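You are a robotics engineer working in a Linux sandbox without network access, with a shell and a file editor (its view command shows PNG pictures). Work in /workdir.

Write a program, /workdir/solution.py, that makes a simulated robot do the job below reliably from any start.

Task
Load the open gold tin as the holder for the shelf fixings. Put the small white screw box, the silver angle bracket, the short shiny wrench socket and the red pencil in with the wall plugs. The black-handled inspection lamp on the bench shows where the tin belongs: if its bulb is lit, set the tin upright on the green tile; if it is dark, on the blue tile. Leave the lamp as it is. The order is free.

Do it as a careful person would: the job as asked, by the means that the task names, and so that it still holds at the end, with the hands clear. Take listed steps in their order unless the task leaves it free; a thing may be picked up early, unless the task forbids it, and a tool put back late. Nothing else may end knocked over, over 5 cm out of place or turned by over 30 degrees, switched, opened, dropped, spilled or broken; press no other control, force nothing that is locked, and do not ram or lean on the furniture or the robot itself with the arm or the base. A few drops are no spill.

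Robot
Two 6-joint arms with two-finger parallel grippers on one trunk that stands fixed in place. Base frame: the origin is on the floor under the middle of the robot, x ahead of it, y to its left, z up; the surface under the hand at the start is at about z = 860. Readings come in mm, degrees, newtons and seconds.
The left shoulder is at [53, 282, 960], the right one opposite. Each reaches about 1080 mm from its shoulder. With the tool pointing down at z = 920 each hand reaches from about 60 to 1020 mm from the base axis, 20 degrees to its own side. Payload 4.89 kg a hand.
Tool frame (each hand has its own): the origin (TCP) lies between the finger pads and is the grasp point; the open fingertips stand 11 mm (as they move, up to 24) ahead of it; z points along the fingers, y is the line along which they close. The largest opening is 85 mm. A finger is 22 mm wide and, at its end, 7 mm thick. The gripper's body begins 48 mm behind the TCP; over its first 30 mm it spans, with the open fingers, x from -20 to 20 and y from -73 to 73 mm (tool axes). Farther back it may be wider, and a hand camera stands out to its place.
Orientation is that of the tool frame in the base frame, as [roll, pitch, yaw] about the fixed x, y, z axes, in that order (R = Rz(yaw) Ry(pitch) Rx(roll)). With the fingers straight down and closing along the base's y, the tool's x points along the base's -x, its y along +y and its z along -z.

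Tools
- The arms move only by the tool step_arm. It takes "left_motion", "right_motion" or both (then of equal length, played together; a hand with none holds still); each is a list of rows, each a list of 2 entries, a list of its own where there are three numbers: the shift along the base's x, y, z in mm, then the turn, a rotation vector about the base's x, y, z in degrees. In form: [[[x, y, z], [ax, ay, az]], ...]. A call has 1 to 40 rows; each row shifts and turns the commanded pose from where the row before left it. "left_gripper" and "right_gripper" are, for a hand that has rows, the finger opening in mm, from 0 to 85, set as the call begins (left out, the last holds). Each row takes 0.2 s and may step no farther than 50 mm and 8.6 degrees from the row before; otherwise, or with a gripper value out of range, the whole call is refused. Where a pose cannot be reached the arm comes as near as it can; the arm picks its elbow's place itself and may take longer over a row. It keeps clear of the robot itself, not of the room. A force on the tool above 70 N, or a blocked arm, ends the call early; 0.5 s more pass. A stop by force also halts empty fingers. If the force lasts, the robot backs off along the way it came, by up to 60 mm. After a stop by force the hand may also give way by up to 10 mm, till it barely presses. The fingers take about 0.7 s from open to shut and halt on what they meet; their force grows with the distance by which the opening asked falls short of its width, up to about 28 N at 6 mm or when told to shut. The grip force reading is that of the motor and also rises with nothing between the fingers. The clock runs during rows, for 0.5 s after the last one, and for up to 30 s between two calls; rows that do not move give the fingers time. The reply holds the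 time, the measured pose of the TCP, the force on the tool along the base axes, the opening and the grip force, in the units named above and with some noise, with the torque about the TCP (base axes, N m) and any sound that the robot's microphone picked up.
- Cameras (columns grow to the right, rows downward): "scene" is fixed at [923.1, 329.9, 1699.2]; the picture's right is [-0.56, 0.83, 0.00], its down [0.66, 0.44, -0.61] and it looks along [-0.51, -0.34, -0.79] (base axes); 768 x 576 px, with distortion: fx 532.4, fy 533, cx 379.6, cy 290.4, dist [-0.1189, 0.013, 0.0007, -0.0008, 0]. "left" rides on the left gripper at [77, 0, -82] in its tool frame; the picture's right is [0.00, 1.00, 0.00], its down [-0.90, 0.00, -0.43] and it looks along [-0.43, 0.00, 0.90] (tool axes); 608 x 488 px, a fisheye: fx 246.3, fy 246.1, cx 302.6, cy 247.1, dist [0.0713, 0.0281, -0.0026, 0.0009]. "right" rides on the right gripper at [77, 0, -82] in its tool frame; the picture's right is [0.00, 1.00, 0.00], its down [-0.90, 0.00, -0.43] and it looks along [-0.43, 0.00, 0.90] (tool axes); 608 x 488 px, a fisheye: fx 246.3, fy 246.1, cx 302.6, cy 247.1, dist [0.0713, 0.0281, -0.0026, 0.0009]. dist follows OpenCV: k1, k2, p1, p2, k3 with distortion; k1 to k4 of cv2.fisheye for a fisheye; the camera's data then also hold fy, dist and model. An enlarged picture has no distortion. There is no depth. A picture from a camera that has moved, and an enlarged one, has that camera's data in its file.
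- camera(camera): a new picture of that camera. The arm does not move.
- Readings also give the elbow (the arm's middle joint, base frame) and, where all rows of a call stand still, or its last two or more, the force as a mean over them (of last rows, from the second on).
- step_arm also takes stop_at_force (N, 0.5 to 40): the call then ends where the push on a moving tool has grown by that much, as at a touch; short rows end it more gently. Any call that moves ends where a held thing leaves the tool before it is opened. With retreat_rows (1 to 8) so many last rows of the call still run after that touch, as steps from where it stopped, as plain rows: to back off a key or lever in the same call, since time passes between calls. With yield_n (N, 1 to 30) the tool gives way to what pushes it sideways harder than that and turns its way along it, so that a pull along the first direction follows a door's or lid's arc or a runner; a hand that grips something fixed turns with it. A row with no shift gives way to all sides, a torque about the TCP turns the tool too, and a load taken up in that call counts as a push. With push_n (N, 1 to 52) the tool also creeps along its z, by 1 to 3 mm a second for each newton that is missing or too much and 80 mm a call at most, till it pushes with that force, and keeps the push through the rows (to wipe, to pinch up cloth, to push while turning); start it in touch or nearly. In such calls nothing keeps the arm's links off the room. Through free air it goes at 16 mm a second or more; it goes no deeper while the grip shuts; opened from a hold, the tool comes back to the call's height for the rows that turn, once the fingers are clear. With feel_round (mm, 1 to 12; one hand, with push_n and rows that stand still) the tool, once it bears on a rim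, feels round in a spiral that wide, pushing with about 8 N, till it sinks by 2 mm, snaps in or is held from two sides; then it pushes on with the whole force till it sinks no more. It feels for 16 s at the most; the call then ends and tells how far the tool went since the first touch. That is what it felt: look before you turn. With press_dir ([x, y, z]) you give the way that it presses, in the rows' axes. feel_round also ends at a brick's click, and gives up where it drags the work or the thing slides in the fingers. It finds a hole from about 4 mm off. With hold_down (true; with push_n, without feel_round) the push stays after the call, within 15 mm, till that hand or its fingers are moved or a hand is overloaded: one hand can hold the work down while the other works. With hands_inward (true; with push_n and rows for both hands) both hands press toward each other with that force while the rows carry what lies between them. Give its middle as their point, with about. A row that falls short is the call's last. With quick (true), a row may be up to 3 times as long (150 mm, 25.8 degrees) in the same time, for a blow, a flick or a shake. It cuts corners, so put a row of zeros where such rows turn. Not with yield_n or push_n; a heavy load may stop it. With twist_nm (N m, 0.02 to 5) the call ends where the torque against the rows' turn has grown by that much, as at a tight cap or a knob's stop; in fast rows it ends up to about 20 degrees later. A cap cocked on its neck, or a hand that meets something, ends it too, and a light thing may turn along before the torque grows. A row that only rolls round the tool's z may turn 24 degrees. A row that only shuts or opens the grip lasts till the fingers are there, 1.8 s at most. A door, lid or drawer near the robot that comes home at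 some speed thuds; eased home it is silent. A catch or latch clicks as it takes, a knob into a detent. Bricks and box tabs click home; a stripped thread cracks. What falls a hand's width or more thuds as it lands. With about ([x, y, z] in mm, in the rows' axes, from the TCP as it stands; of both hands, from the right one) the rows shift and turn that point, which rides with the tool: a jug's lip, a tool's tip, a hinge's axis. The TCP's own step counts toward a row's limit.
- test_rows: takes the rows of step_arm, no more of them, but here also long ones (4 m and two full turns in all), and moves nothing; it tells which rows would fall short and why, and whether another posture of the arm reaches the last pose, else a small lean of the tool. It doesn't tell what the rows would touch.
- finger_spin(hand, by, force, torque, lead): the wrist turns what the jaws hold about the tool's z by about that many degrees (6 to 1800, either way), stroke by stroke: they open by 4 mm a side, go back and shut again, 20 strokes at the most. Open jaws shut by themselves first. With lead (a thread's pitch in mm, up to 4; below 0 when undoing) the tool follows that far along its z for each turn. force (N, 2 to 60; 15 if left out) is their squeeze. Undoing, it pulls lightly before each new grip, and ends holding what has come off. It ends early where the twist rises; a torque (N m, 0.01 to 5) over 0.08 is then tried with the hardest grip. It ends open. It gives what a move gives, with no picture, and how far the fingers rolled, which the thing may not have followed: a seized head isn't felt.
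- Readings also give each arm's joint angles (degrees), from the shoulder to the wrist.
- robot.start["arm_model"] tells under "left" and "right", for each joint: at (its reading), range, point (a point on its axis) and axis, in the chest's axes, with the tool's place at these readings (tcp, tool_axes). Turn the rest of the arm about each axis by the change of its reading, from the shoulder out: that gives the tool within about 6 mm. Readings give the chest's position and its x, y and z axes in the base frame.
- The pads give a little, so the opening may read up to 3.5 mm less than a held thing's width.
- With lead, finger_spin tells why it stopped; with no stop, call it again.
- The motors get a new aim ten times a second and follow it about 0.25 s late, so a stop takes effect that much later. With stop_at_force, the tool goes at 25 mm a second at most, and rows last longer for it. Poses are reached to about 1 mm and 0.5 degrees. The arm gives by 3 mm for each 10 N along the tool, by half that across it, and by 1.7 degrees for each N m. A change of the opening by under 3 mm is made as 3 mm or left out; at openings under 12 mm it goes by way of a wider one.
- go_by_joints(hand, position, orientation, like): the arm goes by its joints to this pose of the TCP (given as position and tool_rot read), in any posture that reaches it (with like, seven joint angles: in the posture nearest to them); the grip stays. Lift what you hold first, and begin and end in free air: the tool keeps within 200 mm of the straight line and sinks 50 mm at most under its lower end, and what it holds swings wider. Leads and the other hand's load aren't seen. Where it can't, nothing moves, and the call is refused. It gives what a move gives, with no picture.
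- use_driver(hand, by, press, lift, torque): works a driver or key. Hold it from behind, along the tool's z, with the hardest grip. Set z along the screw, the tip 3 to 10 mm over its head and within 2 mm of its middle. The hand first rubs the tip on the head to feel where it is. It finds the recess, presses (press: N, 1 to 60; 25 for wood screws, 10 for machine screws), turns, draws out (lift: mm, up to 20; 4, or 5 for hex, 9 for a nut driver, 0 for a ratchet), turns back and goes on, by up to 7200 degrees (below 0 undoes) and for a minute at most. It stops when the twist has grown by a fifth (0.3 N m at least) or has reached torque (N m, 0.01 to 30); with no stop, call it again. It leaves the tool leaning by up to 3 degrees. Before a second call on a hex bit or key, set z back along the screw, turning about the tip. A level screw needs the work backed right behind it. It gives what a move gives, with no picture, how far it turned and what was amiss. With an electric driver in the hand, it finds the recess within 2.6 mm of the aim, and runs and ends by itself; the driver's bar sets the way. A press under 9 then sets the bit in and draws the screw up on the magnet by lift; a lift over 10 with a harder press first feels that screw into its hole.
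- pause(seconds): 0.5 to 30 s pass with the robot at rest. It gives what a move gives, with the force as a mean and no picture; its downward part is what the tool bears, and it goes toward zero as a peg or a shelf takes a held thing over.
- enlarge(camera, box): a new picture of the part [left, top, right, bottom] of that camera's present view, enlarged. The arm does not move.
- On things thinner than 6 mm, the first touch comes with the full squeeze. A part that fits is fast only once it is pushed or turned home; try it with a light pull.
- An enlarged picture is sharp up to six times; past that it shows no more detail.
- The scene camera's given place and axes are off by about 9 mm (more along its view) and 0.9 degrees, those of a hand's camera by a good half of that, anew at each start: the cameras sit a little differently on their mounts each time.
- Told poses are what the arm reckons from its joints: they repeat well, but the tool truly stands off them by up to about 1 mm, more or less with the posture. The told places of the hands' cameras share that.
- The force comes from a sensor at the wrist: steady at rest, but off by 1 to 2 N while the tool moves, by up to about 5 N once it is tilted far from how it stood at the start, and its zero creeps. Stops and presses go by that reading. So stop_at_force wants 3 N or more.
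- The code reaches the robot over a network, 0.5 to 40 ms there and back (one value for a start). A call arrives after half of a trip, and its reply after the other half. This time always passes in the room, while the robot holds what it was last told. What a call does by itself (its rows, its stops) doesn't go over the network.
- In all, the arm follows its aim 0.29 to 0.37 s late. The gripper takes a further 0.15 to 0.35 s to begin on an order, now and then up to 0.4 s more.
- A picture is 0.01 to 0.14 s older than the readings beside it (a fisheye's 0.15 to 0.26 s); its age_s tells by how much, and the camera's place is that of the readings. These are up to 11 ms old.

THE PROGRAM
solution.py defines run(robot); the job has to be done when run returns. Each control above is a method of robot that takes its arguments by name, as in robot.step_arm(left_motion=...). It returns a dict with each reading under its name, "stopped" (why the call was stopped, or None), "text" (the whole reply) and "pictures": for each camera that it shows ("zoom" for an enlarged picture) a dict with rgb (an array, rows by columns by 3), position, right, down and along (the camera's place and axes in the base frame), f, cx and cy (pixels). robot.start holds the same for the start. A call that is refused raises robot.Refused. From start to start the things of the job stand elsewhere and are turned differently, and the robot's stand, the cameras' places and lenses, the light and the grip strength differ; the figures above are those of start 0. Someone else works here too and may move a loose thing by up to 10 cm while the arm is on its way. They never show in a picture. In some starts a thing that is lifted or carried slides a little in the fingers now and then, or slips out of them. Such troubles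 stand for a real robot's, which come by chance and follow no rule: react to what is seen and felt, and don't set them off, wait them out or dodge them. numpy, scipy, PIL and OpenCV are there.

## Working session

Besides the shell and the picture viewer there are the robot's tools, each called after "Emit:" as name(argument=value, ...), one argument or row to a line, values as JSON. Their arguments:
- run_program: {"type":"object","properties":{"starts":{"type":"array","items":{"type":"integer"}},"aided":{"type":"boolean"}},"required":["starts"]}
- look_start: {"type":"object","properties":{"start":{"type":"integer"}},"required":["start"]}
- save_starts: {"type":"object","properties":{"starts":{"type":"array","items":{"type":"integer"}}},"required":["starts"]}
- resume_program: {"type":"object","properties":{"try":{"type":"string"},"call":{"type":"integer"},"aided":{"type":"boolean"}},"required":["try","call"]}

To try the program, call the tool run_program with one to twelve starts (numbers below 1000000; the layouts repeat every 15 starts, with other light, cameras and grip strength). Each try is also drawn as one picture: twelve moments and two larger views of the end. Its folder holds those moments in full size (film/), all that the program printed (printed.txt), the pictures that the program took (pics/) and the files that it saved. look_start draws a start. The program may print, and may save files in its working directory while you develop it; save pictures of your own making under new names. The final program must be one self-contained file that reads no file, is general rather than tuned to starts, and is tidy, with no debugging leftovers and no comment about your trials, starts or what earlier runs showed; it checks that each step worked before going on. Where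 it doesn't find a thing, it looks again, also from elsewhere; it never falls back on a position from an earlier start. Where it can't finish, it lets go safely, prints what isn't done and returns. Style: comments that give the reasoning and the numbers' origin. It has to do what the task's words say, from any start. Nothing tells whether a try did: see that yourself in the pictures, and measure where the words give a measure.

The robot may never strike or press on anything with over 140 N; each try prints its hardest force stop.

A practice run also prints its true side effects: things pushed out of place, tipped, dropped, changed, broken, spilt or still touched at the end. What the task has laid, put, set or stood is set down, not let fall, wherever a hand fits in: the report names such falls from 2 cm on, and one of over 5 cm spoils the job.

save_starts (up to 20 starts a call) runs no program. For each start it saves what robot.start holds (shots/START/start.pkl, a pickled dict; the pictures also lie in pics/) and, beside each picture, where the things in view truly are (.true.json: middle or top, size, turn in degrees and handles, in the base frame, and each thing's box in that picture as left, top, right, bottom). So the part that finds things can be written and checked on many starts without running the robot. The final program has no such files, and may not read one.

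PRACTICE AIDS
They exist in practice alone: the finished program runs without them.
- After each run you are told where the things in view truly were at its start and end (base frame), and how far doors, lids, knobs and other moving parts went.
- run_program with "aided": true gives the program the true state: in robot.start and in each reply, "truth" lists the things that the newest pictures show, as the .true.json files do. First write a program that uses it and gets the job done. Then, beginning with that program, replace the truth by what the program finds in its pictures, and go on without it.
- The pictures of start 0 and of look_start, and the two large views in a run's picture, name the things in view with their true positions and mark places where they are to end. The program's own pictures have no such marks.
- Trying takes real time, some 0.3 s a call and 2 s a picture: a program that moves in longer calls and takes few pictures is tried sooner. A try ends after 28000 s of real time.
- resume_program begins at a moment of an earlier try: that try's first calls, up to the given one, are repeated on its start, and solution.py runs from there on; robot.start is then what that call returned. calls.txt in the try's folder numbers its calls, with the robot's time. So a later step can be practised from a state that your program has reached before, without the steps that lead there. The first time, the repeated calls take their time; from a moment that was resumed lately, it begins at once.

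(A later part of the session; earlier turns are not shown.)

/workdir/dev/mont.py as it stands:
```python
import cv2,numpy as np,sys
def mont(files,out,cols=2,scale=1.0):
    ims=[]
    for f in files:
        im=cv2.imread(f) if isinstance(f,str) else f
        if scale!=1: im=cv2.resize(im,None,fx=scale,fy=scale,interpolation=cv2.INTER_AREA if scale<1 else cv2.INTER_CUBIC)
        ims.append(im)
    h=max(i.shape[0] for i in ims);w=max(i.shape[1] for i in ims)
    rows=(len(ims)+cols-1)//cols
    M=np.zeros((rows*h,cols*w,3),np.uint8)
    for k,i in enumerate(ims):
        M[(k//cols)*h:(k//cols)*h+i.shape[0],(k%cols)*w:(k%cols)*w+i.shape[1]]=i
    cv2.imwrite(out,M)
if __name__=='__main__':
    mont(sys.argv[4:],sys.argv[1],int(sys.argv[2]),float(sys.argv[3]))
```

View /workdir/dev/m0.png

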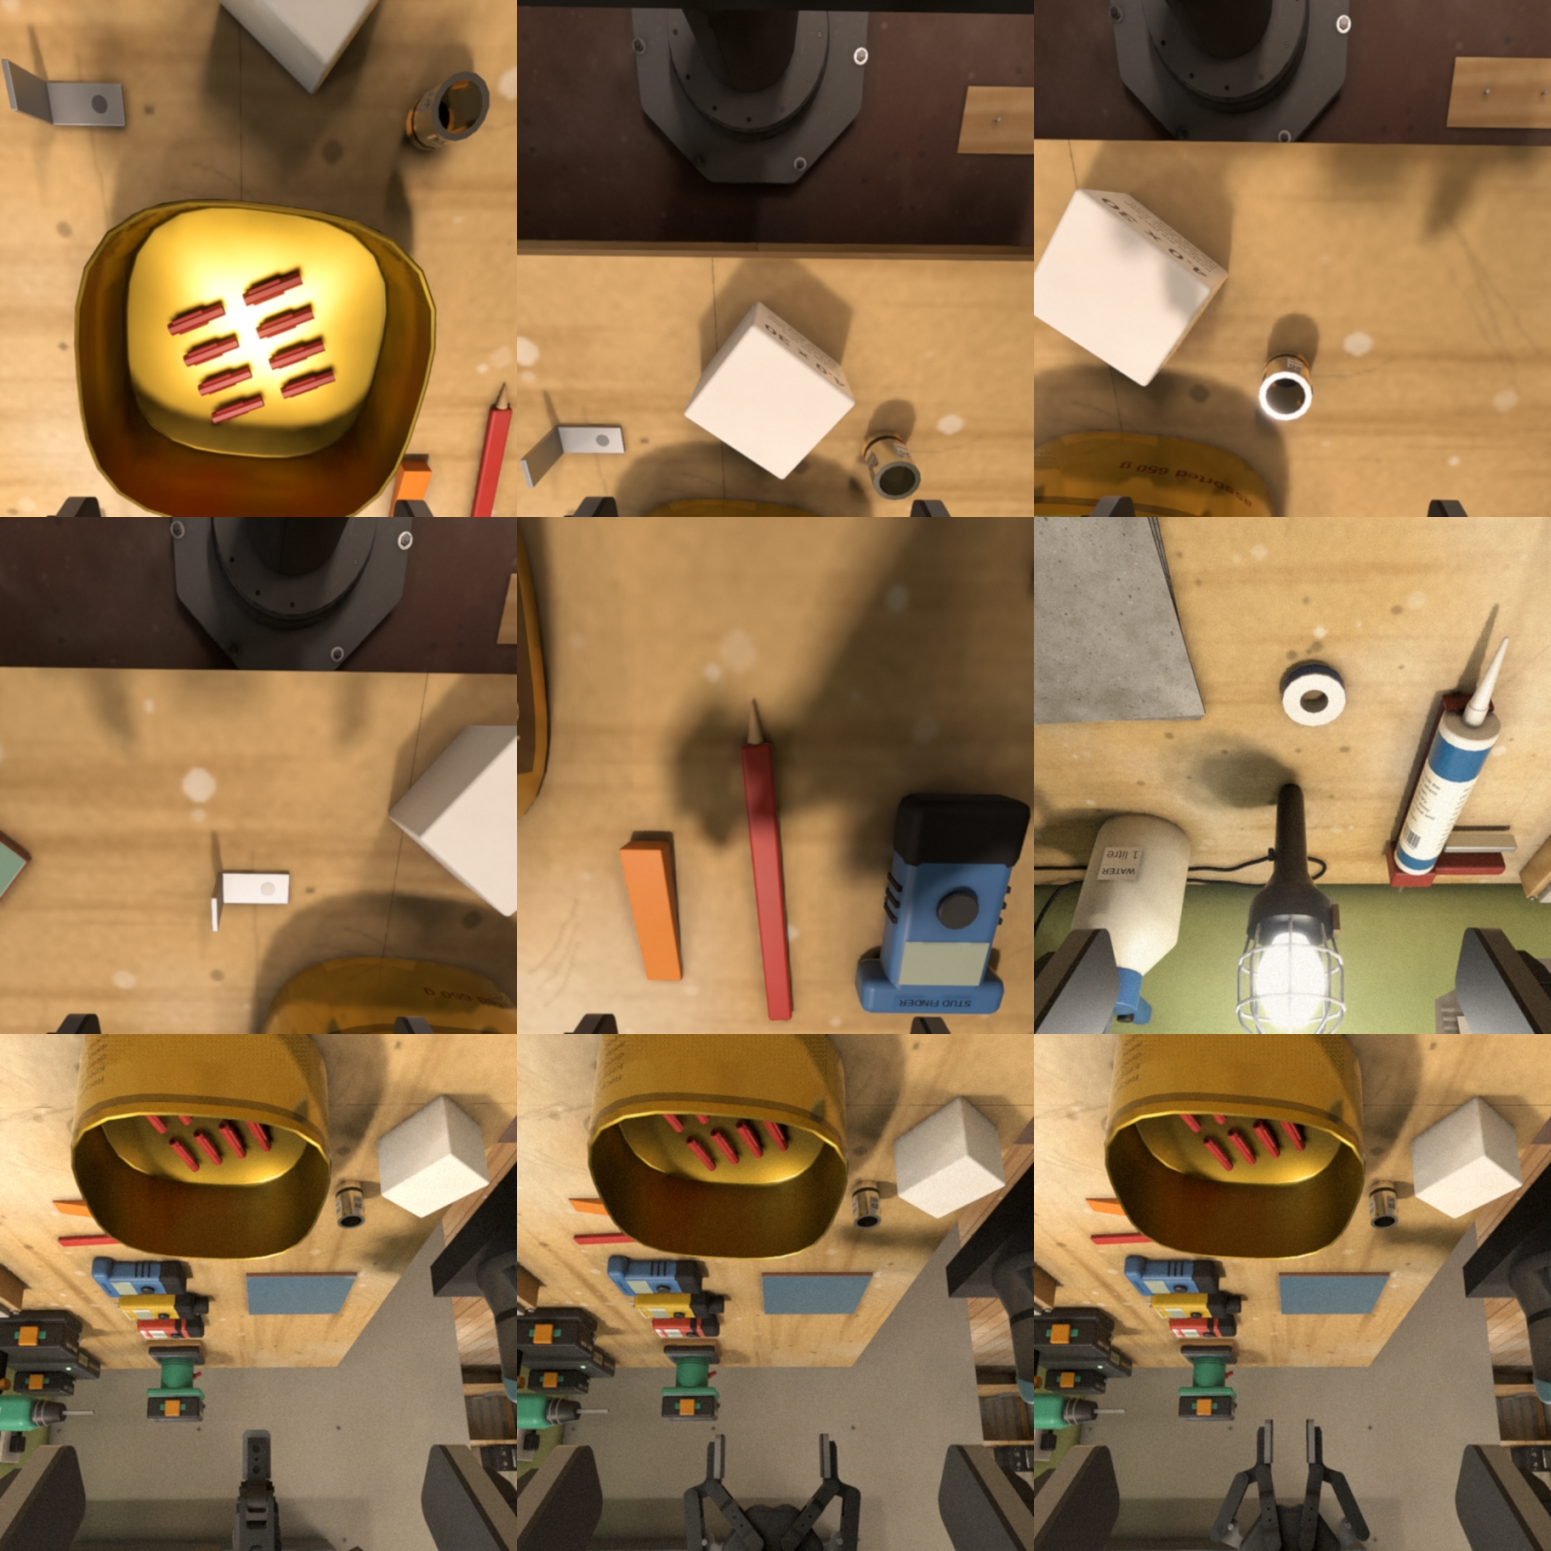

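View /workdir/dev/m1.png

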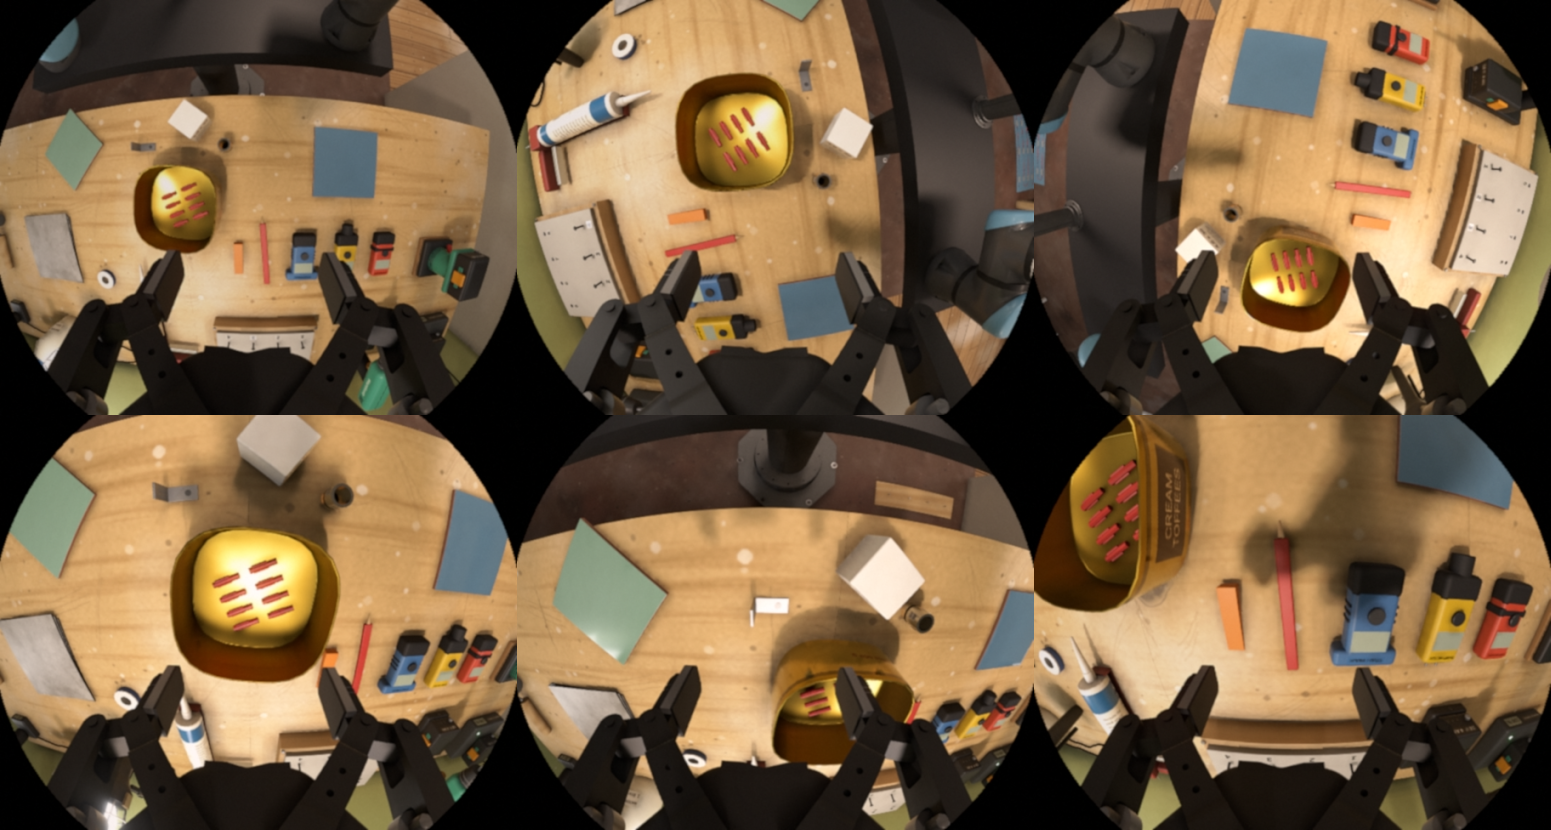

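```bash
cd /workdir; cat > dev/geo.py <<'E'
import numpy as np, cv2, pickle
from scipy.spatial.transform import Rotation as Rot
from scipy.optimize import least_squares
class View:
    def __init__(s,p,corr=None):
        s.p=p; s.rgb=p['rgb']; s.set(np.zeros(6) if corr is None else corr)
    def set(s,corr):
        p=s.p
        R=np.column_stack([p['right'],p['down'],p['along']]); u,_,vt=np.linalg.svd(R); R=u@vt
        s.R0=R; s.o0=np.array(p['position'],float)
        s.R=R@Rot.from_rotvec(corr[3:],degrees=True).as_matrix(); s.o=s.o0+R@corr[:3]
        s.f=np.array([p['f'],p.get('fy',p['f'])]); s.c=np.array([p['cx'],p['cy']]); s.model=p.get('model'); s.k=p.get('dist')
    def project(s,P):
        q=(np.asarray(P,float)-s.o)@s.R
        if s.model=='fisheye':
            r=np.hypot(q[...,0],q[...,1])+1e-9; t=np.arctan2(r,q[...,2]); t2=t*t; k=s.k
            xy=q[...,:2]*(t*(1+t2*(k[0]+t2*(k[1]+t2*(k[2]+t2*k[3]))))/r)[...,None]
        else:
            xy=q[...,:2]/np.maximum(q[...,2:],1e-3)
            if s.model=='radial':
                k=s.k; x,y=xy[...,0],xy[...,1]; r2=x*x+y*y; g=1+r2*(k[0]+r2*(k[1]+r2*k[4]))
                xy=np.stack([x*g+2*k[2]*x*y+k[3]*(r2+2*x*x),y*g+k[2]*(r2+2*y*y)+2*k[3]*x*y],-1)
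        return xy*s.f+s.c
    def rays(s,uv):
        uv=np.asarray(uv,float).reshape(-1,1,2); K=np.array([[s.f[0],0,s.c[0]],[0,s.f[1],s.c[1]],[0,0,1]])
        if s.model=='fisheye': xy=cv2.fisheye.undistortPoints(uv,K,np.array(s.k))[:,0]
        elif s.model=='radial': xy=cv2.undistortPoints(uv,K,np.array(s.k))[:,0]
        else: xy=(uv[:,0]-s.c)/s.f
        return np.c_[xy,np.ones(len(xy))]@s.R.T
    def hit(s,uv,z):
        d=s.rays(uv); return s.o+d*((z-s.o[2])/d[:,2])[:,None]
    def ortho(s,x0,x1,y0,y1,z,res=1.0):
        X,Y=np.meshgrid(np.arange(x0,x1,res),np.arange(y0,y1,res),indexing='ij')
        uv=s.project(np.stack([X,Y,np.full_like(X,z,dtype=float)],-1)).astype(np.float32)
        return cv2.remap(s.rgb,uv[...,0],uv[...,1],cv2.INTER_LINEAR),uv
    def plane(s,o,a,b,n,m,res):
        I,J=np.meshgrid(np.arange(n)*res,np.arange(m)*res,indexing='ij')
        uv=s.project(np.array(o)+I[...,None]*np.array(a)+J[...,None]*np.array(b)).astype(np.float32)
        return cv2.remap(s.rgb,uv[...,0],uv[...,1],cv2.INTER_CUBIC)
E
cat > dev/t1.py <<'E'
from geo import *
from mont import mont
ims=[]
for s,h in ((1,'right'),(4,'right'),(10,'left'),(19,'right')):
    st=pickle.load(open(f'../shots/{s}/start.pkl','rb'))
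    v=View(st['pictures']['scene']); p=np.array(st[h+'_position'])
    im=v.plane(p+[-150,0,260],[0,0,-1],[1,0,0],600,600,0.5)
    im=np.ascontiguousarray((255*(im/255.)**0.6).astype(np.uint8)[...,::-1])
    for k in range(0,600,100):
        cv2.line(im,(k,0),(k,600),(0,255,255),1); cv2.line(im,(0,k+20),(600,k+20),(0,255,255),1)
    ims.append(im)
ims.append(cv2.imread('../runs/003_start0/pics/006_zoom.png')[:600,:600])
mont(ims,'m0.png',3,0.85)
E
cd dev; python3 t1.py
```

```text
(no output)
```

View /workdir/dev/m0.png

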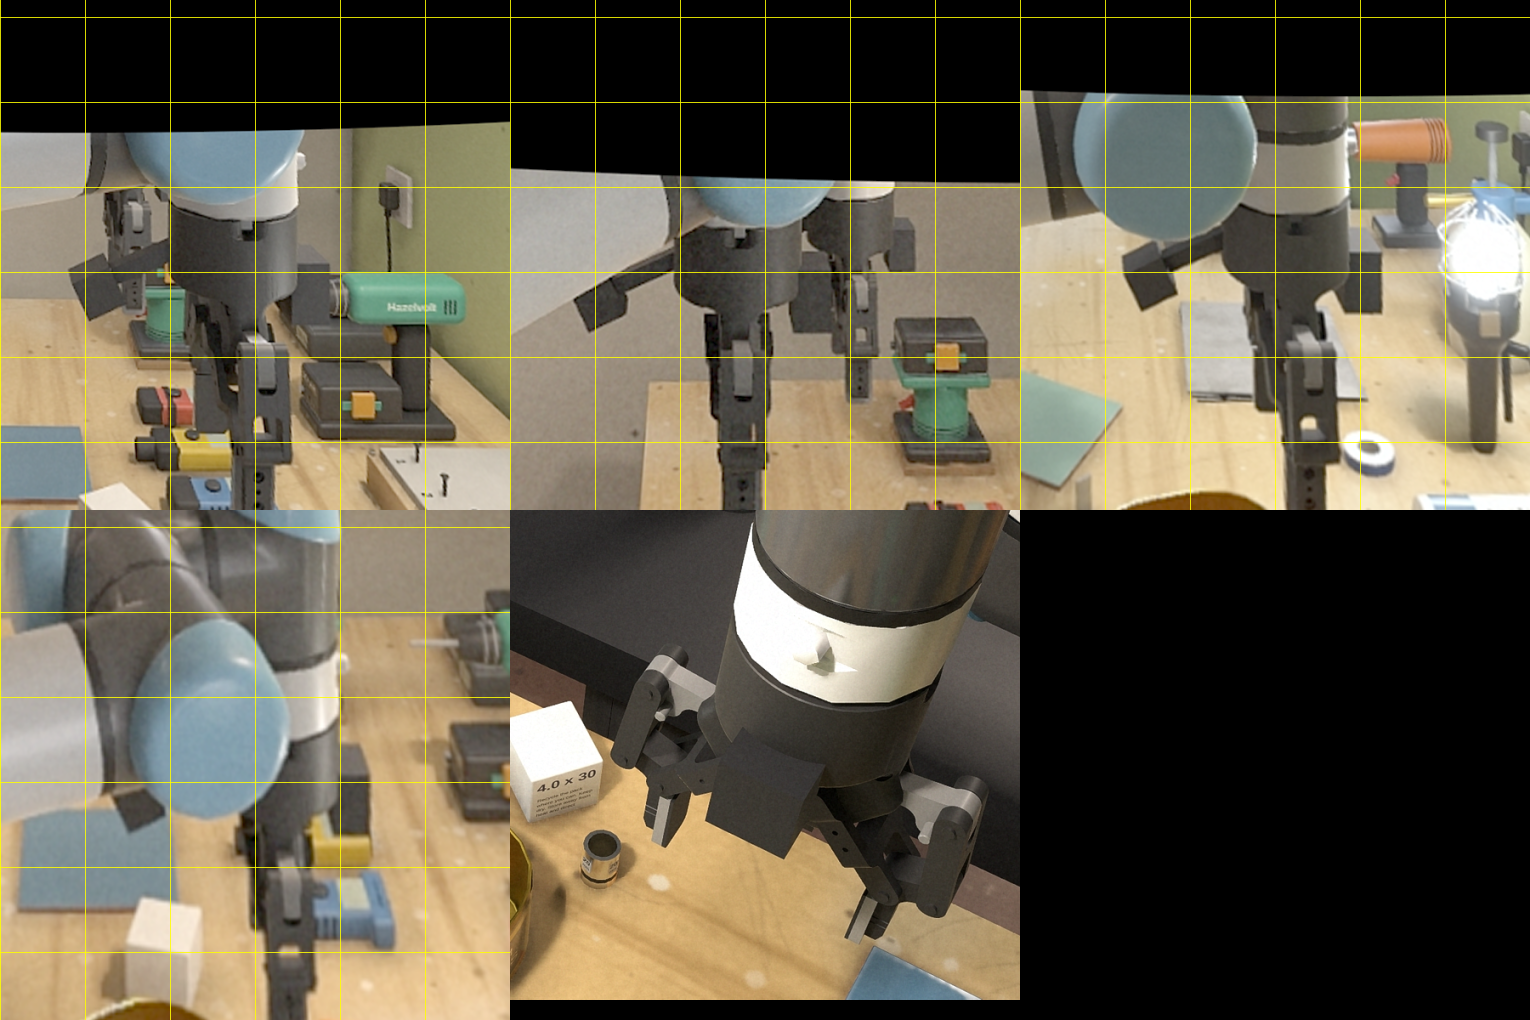

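```bash
cd /workdir/dev; cat > t2.py <<'E'
from geo import *
from mont import mont
import time
L=pickle.load(open('../runs/003_start0/log.pkl','rb'))
P={tag:list(r['pictures'].values())[0] for tag,c,r,st in L}
def valid(uv):
    u,v=uv[...,0],uv[...,1]
    return (np.hypot(u-303,v-247)<290)&(v>3)&(v<285+np.clip(np.abs(u-303)-130,0,100)*0.6)
def texture(v,box,res):
    im,uv=v.ortho(*box,860,res)
    g=np.log(im.astype(np.float32).mean(2)+10)
    t=cv2.GaussianBlur(g,(0,0),1.0)-cv2.GaussianBlur(g,(0,0),5)
    f=cv2.GaussianBlur(im,(0,0),1).astype(np.float32)+4
    a=np.log(f[...,0]/f[...,1]); b=np.log(f[...,1]/f[...,2])
    wood=(a>0.03)&(a<0.42)&(b>0.2)&(b<0.7)&(f[...,0]>70)&valid(uv)
    return t,wood,im
def matches(va,vb,box,res,rad):
    ta,wa,_=texture(va,box,res); tb,wb,_=texture(vb,box,res)
    h=10
    ok=cv2.erode((wa&wb).astype(np.uint8),np.ones((2*h+5,)*2,np.uint8),borderValue=0)
    ok[:h+rad]=0;ok[-h-rad-1:]=0;ok[:,:h+rad]=0;ok[:,-h-rad-1:]=0
    pts=cv2.goodFeaturesToTrack(ta,80,0.01,12,mask=ok,blockSize=7)
    A=[];B=[]
    if pts is None: return None
    for j,i in pts[:,0].astype(int):
        sc=cv2.matchTemplate(tb[i-h-rad:i+h+rad+1,j-h-rad:j+h+rad+1],ta[i-h:i+h+1,j-h:j+h+1],cv2.TM_CCOEFF_NORMED)
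        _,m,_,(x,y)=cv2.minMaxLoc(sc)
        if m<0.75 or min(x,y)==0 or max(x,y)==2*rad: continue
        dx=0.5*(sc[y,x-1]-sc[y,x+1])/(sc[y,x-1]+sc[y,x+1]-2*m); dy=0.5*(sc[y-1,x]-sc[y+1,x])/(sc[y-1,x]+sc[y+1,x]-2*m)
        A.append([box[0]+i*res,box[2]+j*res,860]);B.append([box[0]+(i+y+dy-rad)*res,box[2]+(j+x+dx-rad)*res,860])
    if not A: return None
    return va.project(A),vb.project(B)
def calib(tags,freez=False):
    V=[View(P[t]) for t in tags]; x=np.zeros(7)
    for rad in (16,4):
        M=[(a,b,m) for i,a in enumerate(V) for b in V[i+1:] for m in [matches(a,b,(250,900,-400,600),1.5,rad)] if m]
        def res(x):
            for v in V: v.set(x[:6])
            return np.concatenate([(a.hit(m[0],860+x[6])-b.hit(m[1],860+x[6]))[:,:2].ravel() for a,b,m in M]+[x/[5,5,5,.5,.5,.5,5 if freez else 0.01]*0.3])
        r=least_squares(res,x,loss='soft_l1',f_scale=0.5); x=r.x; e=res(x)[:-7]
    print(tags,len(e)//2,'med',np.median(np.abs(e)).round(2),x.round(2))
    return x
t=time.time()
x=calib(['cal0','cal1','cal2','cal3','tin','box','socket','bracket','pencil']); print(time.time()-t)
calib(['cal0','cal1','cal2','cal3','tin','box','socket','bracket','pencil'],True)
calib(['cal0','cal1','cal2']); calib(['cal0','cal1','cal3']); calib(['cal0','cal1']);calib(['cal0','cal3','tin','box'])
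np.save('cal0.npy',x)
ims=[]
for tag,c,z in (('tinz',(535,27),938),('tinz',(535,27),862),('boxz',(361,50),912),('socketz',(411,120),896),('bracketz',(406,-60),862),('pencilz',(650,205),867)):
    im,_=View(P[tag],x[:6]).ortho(c[0]-100,c[0]+100,c[1]-100,c[1]+100,z,0.4); im=np.ascontiguousarray(im[...,::-1])
    cv2.drawMarker(im,(250,250),(255,0,0),cv2.MARKER_CROSS,500,1); ims.append(im)
mont(ims,'m0.png',3)
E
python3 t2.py
```

```text
['cal0', 'cal1', 'cal2', 'cal3', 'tin', 'box', 'socket', 'bracket', 'pencil'] 1460 med 0.55 [ 3.3  -2.75 -9.05 -0.16  0.34 -0.6   0.93]
6.635085105895996
['cal0', 'cal1', 'cal2', 'cal3', 'tin', 'box', 'socket', 'bracket', 'pencil'] 1455 med 0.54 [  3.25  -1.96 -10.46  -0.11   0.35  -0.58   2.5 ]
['cal0', 'cal1', 'cal2'] 153 med 0.35 [ 0.7  -1.12 -1.45  0.19  0.83 -2.81 -0.  ]
['cal0', 'cal1', 'cal3'] 163 med 0.38 [  3.69  -3.02 -12.05  -0.22   0.42  -0.36   0.  ]
['cal0', 'cal1'] 55 med 0.24 [ 2.26 -1.18 -1.61 -0.02  0.54  0.16 -0.  ]
['cal0', 'cal3', 'tin', 'box'] 218 med 0.43 [-2.6927e+02 -7.7500e+00 -1.0690e+01 -2.6000e-01  4.0000e-01 -5.5000e-01
  0.0000e+00]
```

View /workdir/dev/m0.png

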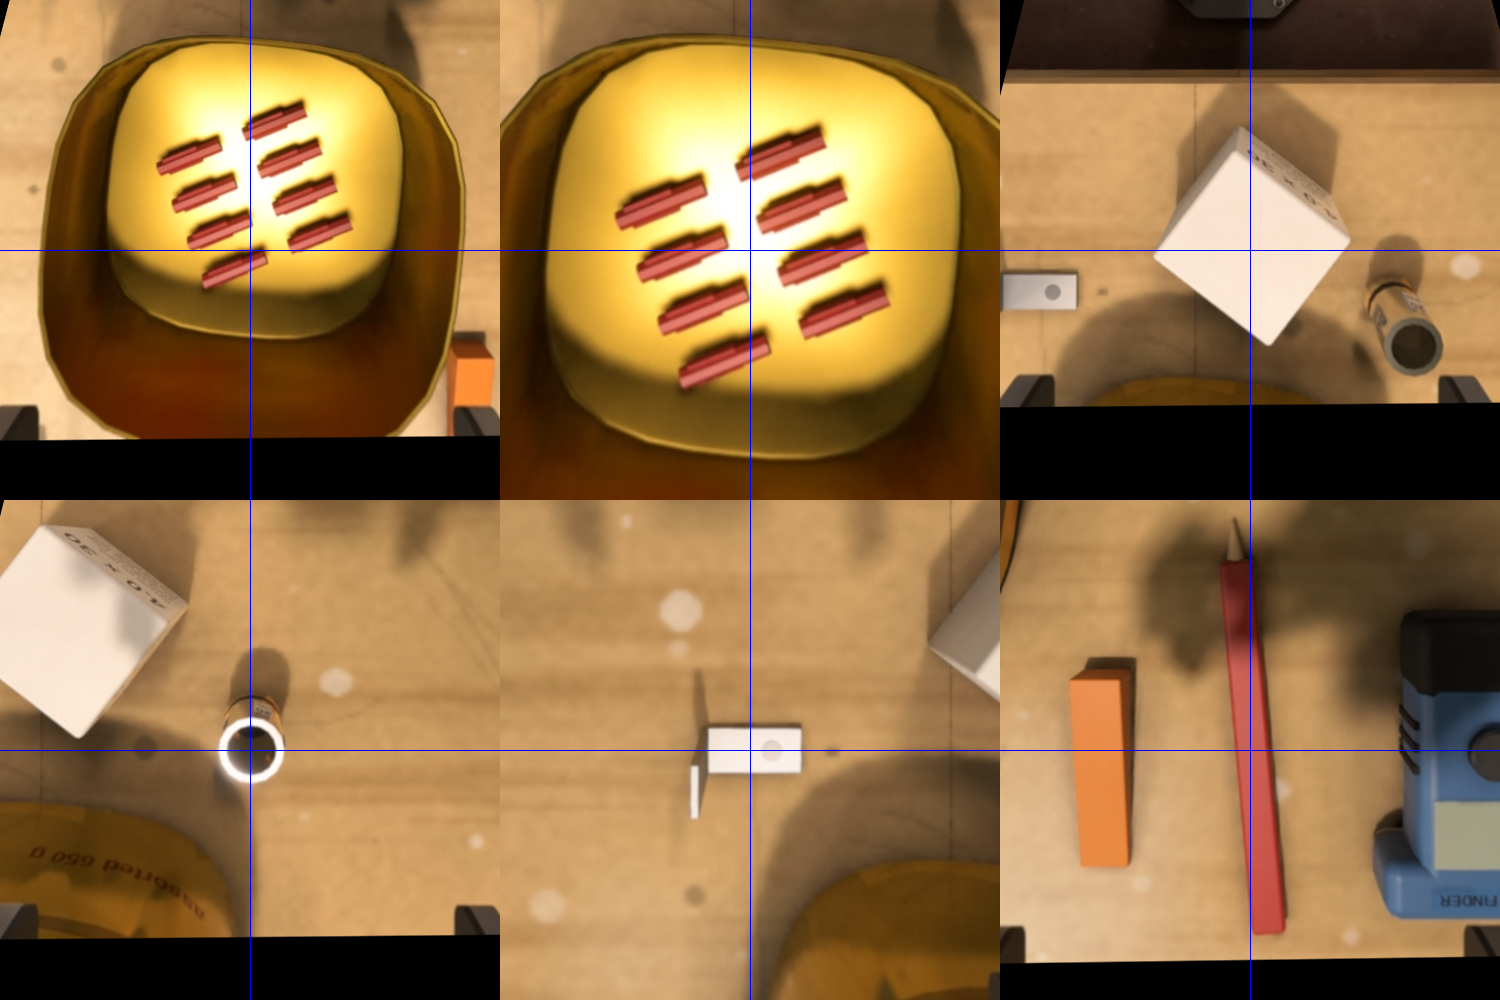

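```bash
cd /workdir; cat > solution.py <<'E'
import numpy as np, pickle, time, os, sys
sys.path.insert(0,'/workdir/dev')
from geo import View
from scipy.spatial.transform import Rotation as Rot
DOWN=np.diag([-1.,1,-1])
Z=[[0,0,0],[0,0,0]]
def Rh(psi,tilt=0): return Rot.from_euler('z',psi,degrees=True).as_matrix()@Rot.from_euler('y',tilt,degrees=True).as_matrix()@DOWN
def wrap(a,p=360): return (a+p/2)%p-p/2
def u(a): return np.array([np.cos(np.radians(a)),np.sin(np.radians(a))])
class A:
    def __init__(s,robot):
        s.r=robot; s.last=robot.start; s.log=[]; s.T={}; s.psi={'left':0,'right':0}
        for c,p in robot.start['pictures'].items(): s.log.append(('start',c,p,robot.start['truth'],{k:v for k,v in s.last.items() if k!='pictures'}))
        s.truth(robot.start)
    def truth(s,r):
        for t in r.get('truth',[]):
            n=t['name'].split()[-1]
            if t['name']=='wall tile': n='green' if t['centre'][1]<150 else 'blue'
            if n in ('plug','tile','button') or n.isdigit(): continue
            if n in s.T and n!=getattr(s,'held',None) and np.linalg.norm(np.subtract(s.T[n]['centre'],t['centre']))>3: print('   MOVED',n,s.T[n]['centre'],t['centre'],s.T[n].get('yaw'),t.get('yaw'),t.get('tilt'))
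            s.T[n]=t
    def pose(s,h): return np.array(s.last[h+'_position']),Rot.from_euler('xyz',s.last[h+'_tool_rot'],degrees=True).as_matrix()
    def go(s,h,p,psi=None,step=40,grip=None,**k):
        p0,R0=s.pose(h); psi0=s.psi[h]+wrap(s.last[h+'_tool_rot'][2]-180-s.psi[h]); psi=s.psi[h] if psi is None else psi
        d=np.array(p)-p0
        n=int(max(1,np.ceil(np.linalg.norm(d)/step),np.ceil(abs(psi-psi0)/7.5)))
        Rs=[R0]+[Rh(psi0+(psi-psi0)*(i+1)/n) for i in range(n)]
        rows=[[(d/n).tolist(),Rot.from_matrix(b@a.T).as_rotvec(degrees=True).tolist()] for a,b in zip(Rs,Rs[1:])]
        if grip is not None: k[h+'_gripper']=grip
        s.last=s.r.step_arm(**{h+'_motion':rows+[Z]},**k); s.psi[h]=psi
        s.rep(h,np.round(p,1))
    def rep(s,h,p):
        L=s.last; s.truth(L); t=s.T.get(getattr(s,'held',None),{})
        extra=[l for l in L['text'].split('\n') if not l.startswith(('t:','left','right','chest'))]
        print(L['t'],h,p,L[h+'_position'],L[h+'_ft_force'],L[h+'_wrist_torque'],'w',L[h+'_width'],L[h+'_grasp_force'],L['stopped'],extra,t.get('centre'),t.get('yaw'),t.get('tilt'))
    def grip(s,h,w):
        s.last=s.r.step_arm(**{h+'_motion':[Z],h+'_gripper':w}); s.rep(h,'grip%d'%w)
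    def pic(s,c,tag,at=None,rad=80):
        if at is None: r=s.r.camera(camera=c); s.v=View(r['pictures'][c])
        else:
            uv=s.v.project(np.array(at)+np.array([[*u(a)*rad,0] for a in range(0,360,30)]))
            lo=np.maximum(uv.min(0),0); hi=np.minimum(uv.max(0),[607,487])
            try: r=s.r.enlarge(camera=c,box=[int(lo[0]),int(lo[1]),int(hi[0]),int(hi[1])])
            except s.r.Refused as e: print(e); return
        s.truth(r)
        s.log.append((tag,c,list(r['pictures'].values())[0],list(s.T.values()),{k:v for k,v in s.last.items() if k!='pictures'}))
PARK={'left':[400,480,1150],'right':[400,-480,1150]}
def run(robot):
    a=A(robot)
    try: job(a)
    finally: pickle.dump(a.log,open('log.pkl','wb'))
def job(a):
    a.go('right',PARK['right'])
    for p,psi in (([690,180,1130],0),([420,200,1130],0),([500,200,1080],80),([500,50,1080],-80)):
        a.go('left',p,psi); a.pic('left','survey')
    a.go('left',PARK['left'],0); a.pic('scene','scene')
    for p,psi in (([570,-230,1160],0),([380,-250,1130],0),([430,-300,1080],-80),([430,-130,1080],80)):
        a.go('right',p,psi); a.pic('right','survey')
        if p[0]==380 and 'lamp' in a.T: a.pic('right','lamp',a.T['lamp']['centre'][:2]+[1060],100)
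    cur='right'
    for n,h in (('bracket','right'),('pencil','left'),('socket','left'),('box','left')):
      if h!=cur: a.go(cur,PARK[cur],0); cur=h
      for tries in range(3):
        def plan():
            t=a.T[n]; c=np.array(t['centre'][:2]); y=t['yaw']
            if n=='bracket': return c-13*u(y),wrap(y,180),886.5,45
            if n=='pencil': return c,wrap(y,180),885.5,26
            d=np.array(a.T['tin']['centre'][:2])-c; to=np.degrees(np.arctan2(d[1],d[0]))
            if n=='socket': return c,wrap(to,180),892,50
            return c,wrap(to+wrap(y-to,90),180),898,85
        for k in range(3):
            c,psi,z,w=plan()
            a.go(h,[*(c+30*u(psi)),1010],psi,grip=85); a.pic(h,'look_'+n); a.pic(h,'zoom_'+n,a.T[n]['centre'],100 if n=='pencil' else 70)
            if np.linalg.norm(plan()[0]-c)>3: continue
            a.go(h,[*c,z+55],psi,grip=w); a.pic(h,'pre_'+n)
            if np.linalg.norm(plan()[0]-c)<3: break
            a.go(h,[*c,1010])
        a.go(h,[*c,z],stop_at_force=8,step=10); a.grip(h,0); a.held=n
        a.go(h,[*c,z+100],step=25); a.pic(h,'held_'+n)
        def lost():
            if a.last[h+'_width']<6 or a.last['stopped']:
                a.held=None; a.go(h,[*a.pose(h)[0][:2],1050],grip=85); a.pic(h,'lost_'+n); a.pic('scene','scene'); print('LOST',a.T[n]); return True
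        if lost(): continue
        def plan2():
            t=a.T['tin']; d=wrap(t['yaw']+45,90); c=np.array(t['centre'][:2])
            off={'pencil':(0,0),'box':(0,-42),'socket':(28,45),'bracket':(-20,50)}[n]
            return c+off[0]*u(d)+off[1]*u(d+90), wrap(d+(90 if n=='box' else 0) ,180) if n in('pencil','box') else wrap(d+90,180)
        for k in range(3):
            c,psi=plan2()
            a.go(h,[*c,z+100],psi,step=30); a.pic(h,'over_'+n)
            if np.linalg.norm(plan2()[0]-c)<3: break
        if lost(): continue
        a.go(h,[*c,z],stop_at_force=4,step=10); a.pic(h,'down_'+n)
        a.grip(h,a.last[h+'_width']+14); a.held=None
        a.go(h,[*c,1030]); a.pic(h,'after_'+n)
        break
    a.go(cur,PARK[cur],0); h='right'
    for tries in range(3):
        g=np.array(a.T['green']['centre'][:2])
        a.go(h,[g[0]+50,g[1],1050],0,grip=85); a.pic(h,'tile')
        def plan3():
            t=a.T['tin']; c=np.array(t['centre'][:2]); d=-90+wrap(t['yaw']+90,90)
            return c+83*u(d),d+90,c
        for k in range(3):
            c,psi,m=plan3()
            a.go(h,[*(m+50*u(psi)),1060],psi); a.pic(h,'look_tin')
            a.go(h,[*c,985],psi,grip=24); a.pic(h,'pre_tin')
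            if np.linalg.norm(plan3()[0]-c)<3: break
        a.go(h,[*c,930],stop_at_force=8,step=10); a.grip(h,0); a.held='tin'
        a.go(h,[*c,945],step=5); a.pic('scene','scene')
        a.go(h,[*c,960],step=5); a.pic(h,'held_tin')
        g=np.array(a.T['green']['centre'][:2])
        e=g+c-m
        if not a.last['stopped']:
            a.go(h,[*e,960],step=20); a.pic(h,'over_tin')
        if not a.last['stopped']: a.go(h,[*e,935],stop_at_force=10,step=5)
        a.grip(h,24); a.held=None
        a.go(h,[*a.pose(h)[0][:2],1060]); a.pic(h,'end')
        if np.linalg.norm(np.subtract(a.T['tin']['centre'][:2],a.T['green']['centre'][:2]))<15: break
    a.go(h,PARK[h],0); a.pic('scene','scene')
E
cp solution.py dev/aided1.py
```

```text
(no output)
```

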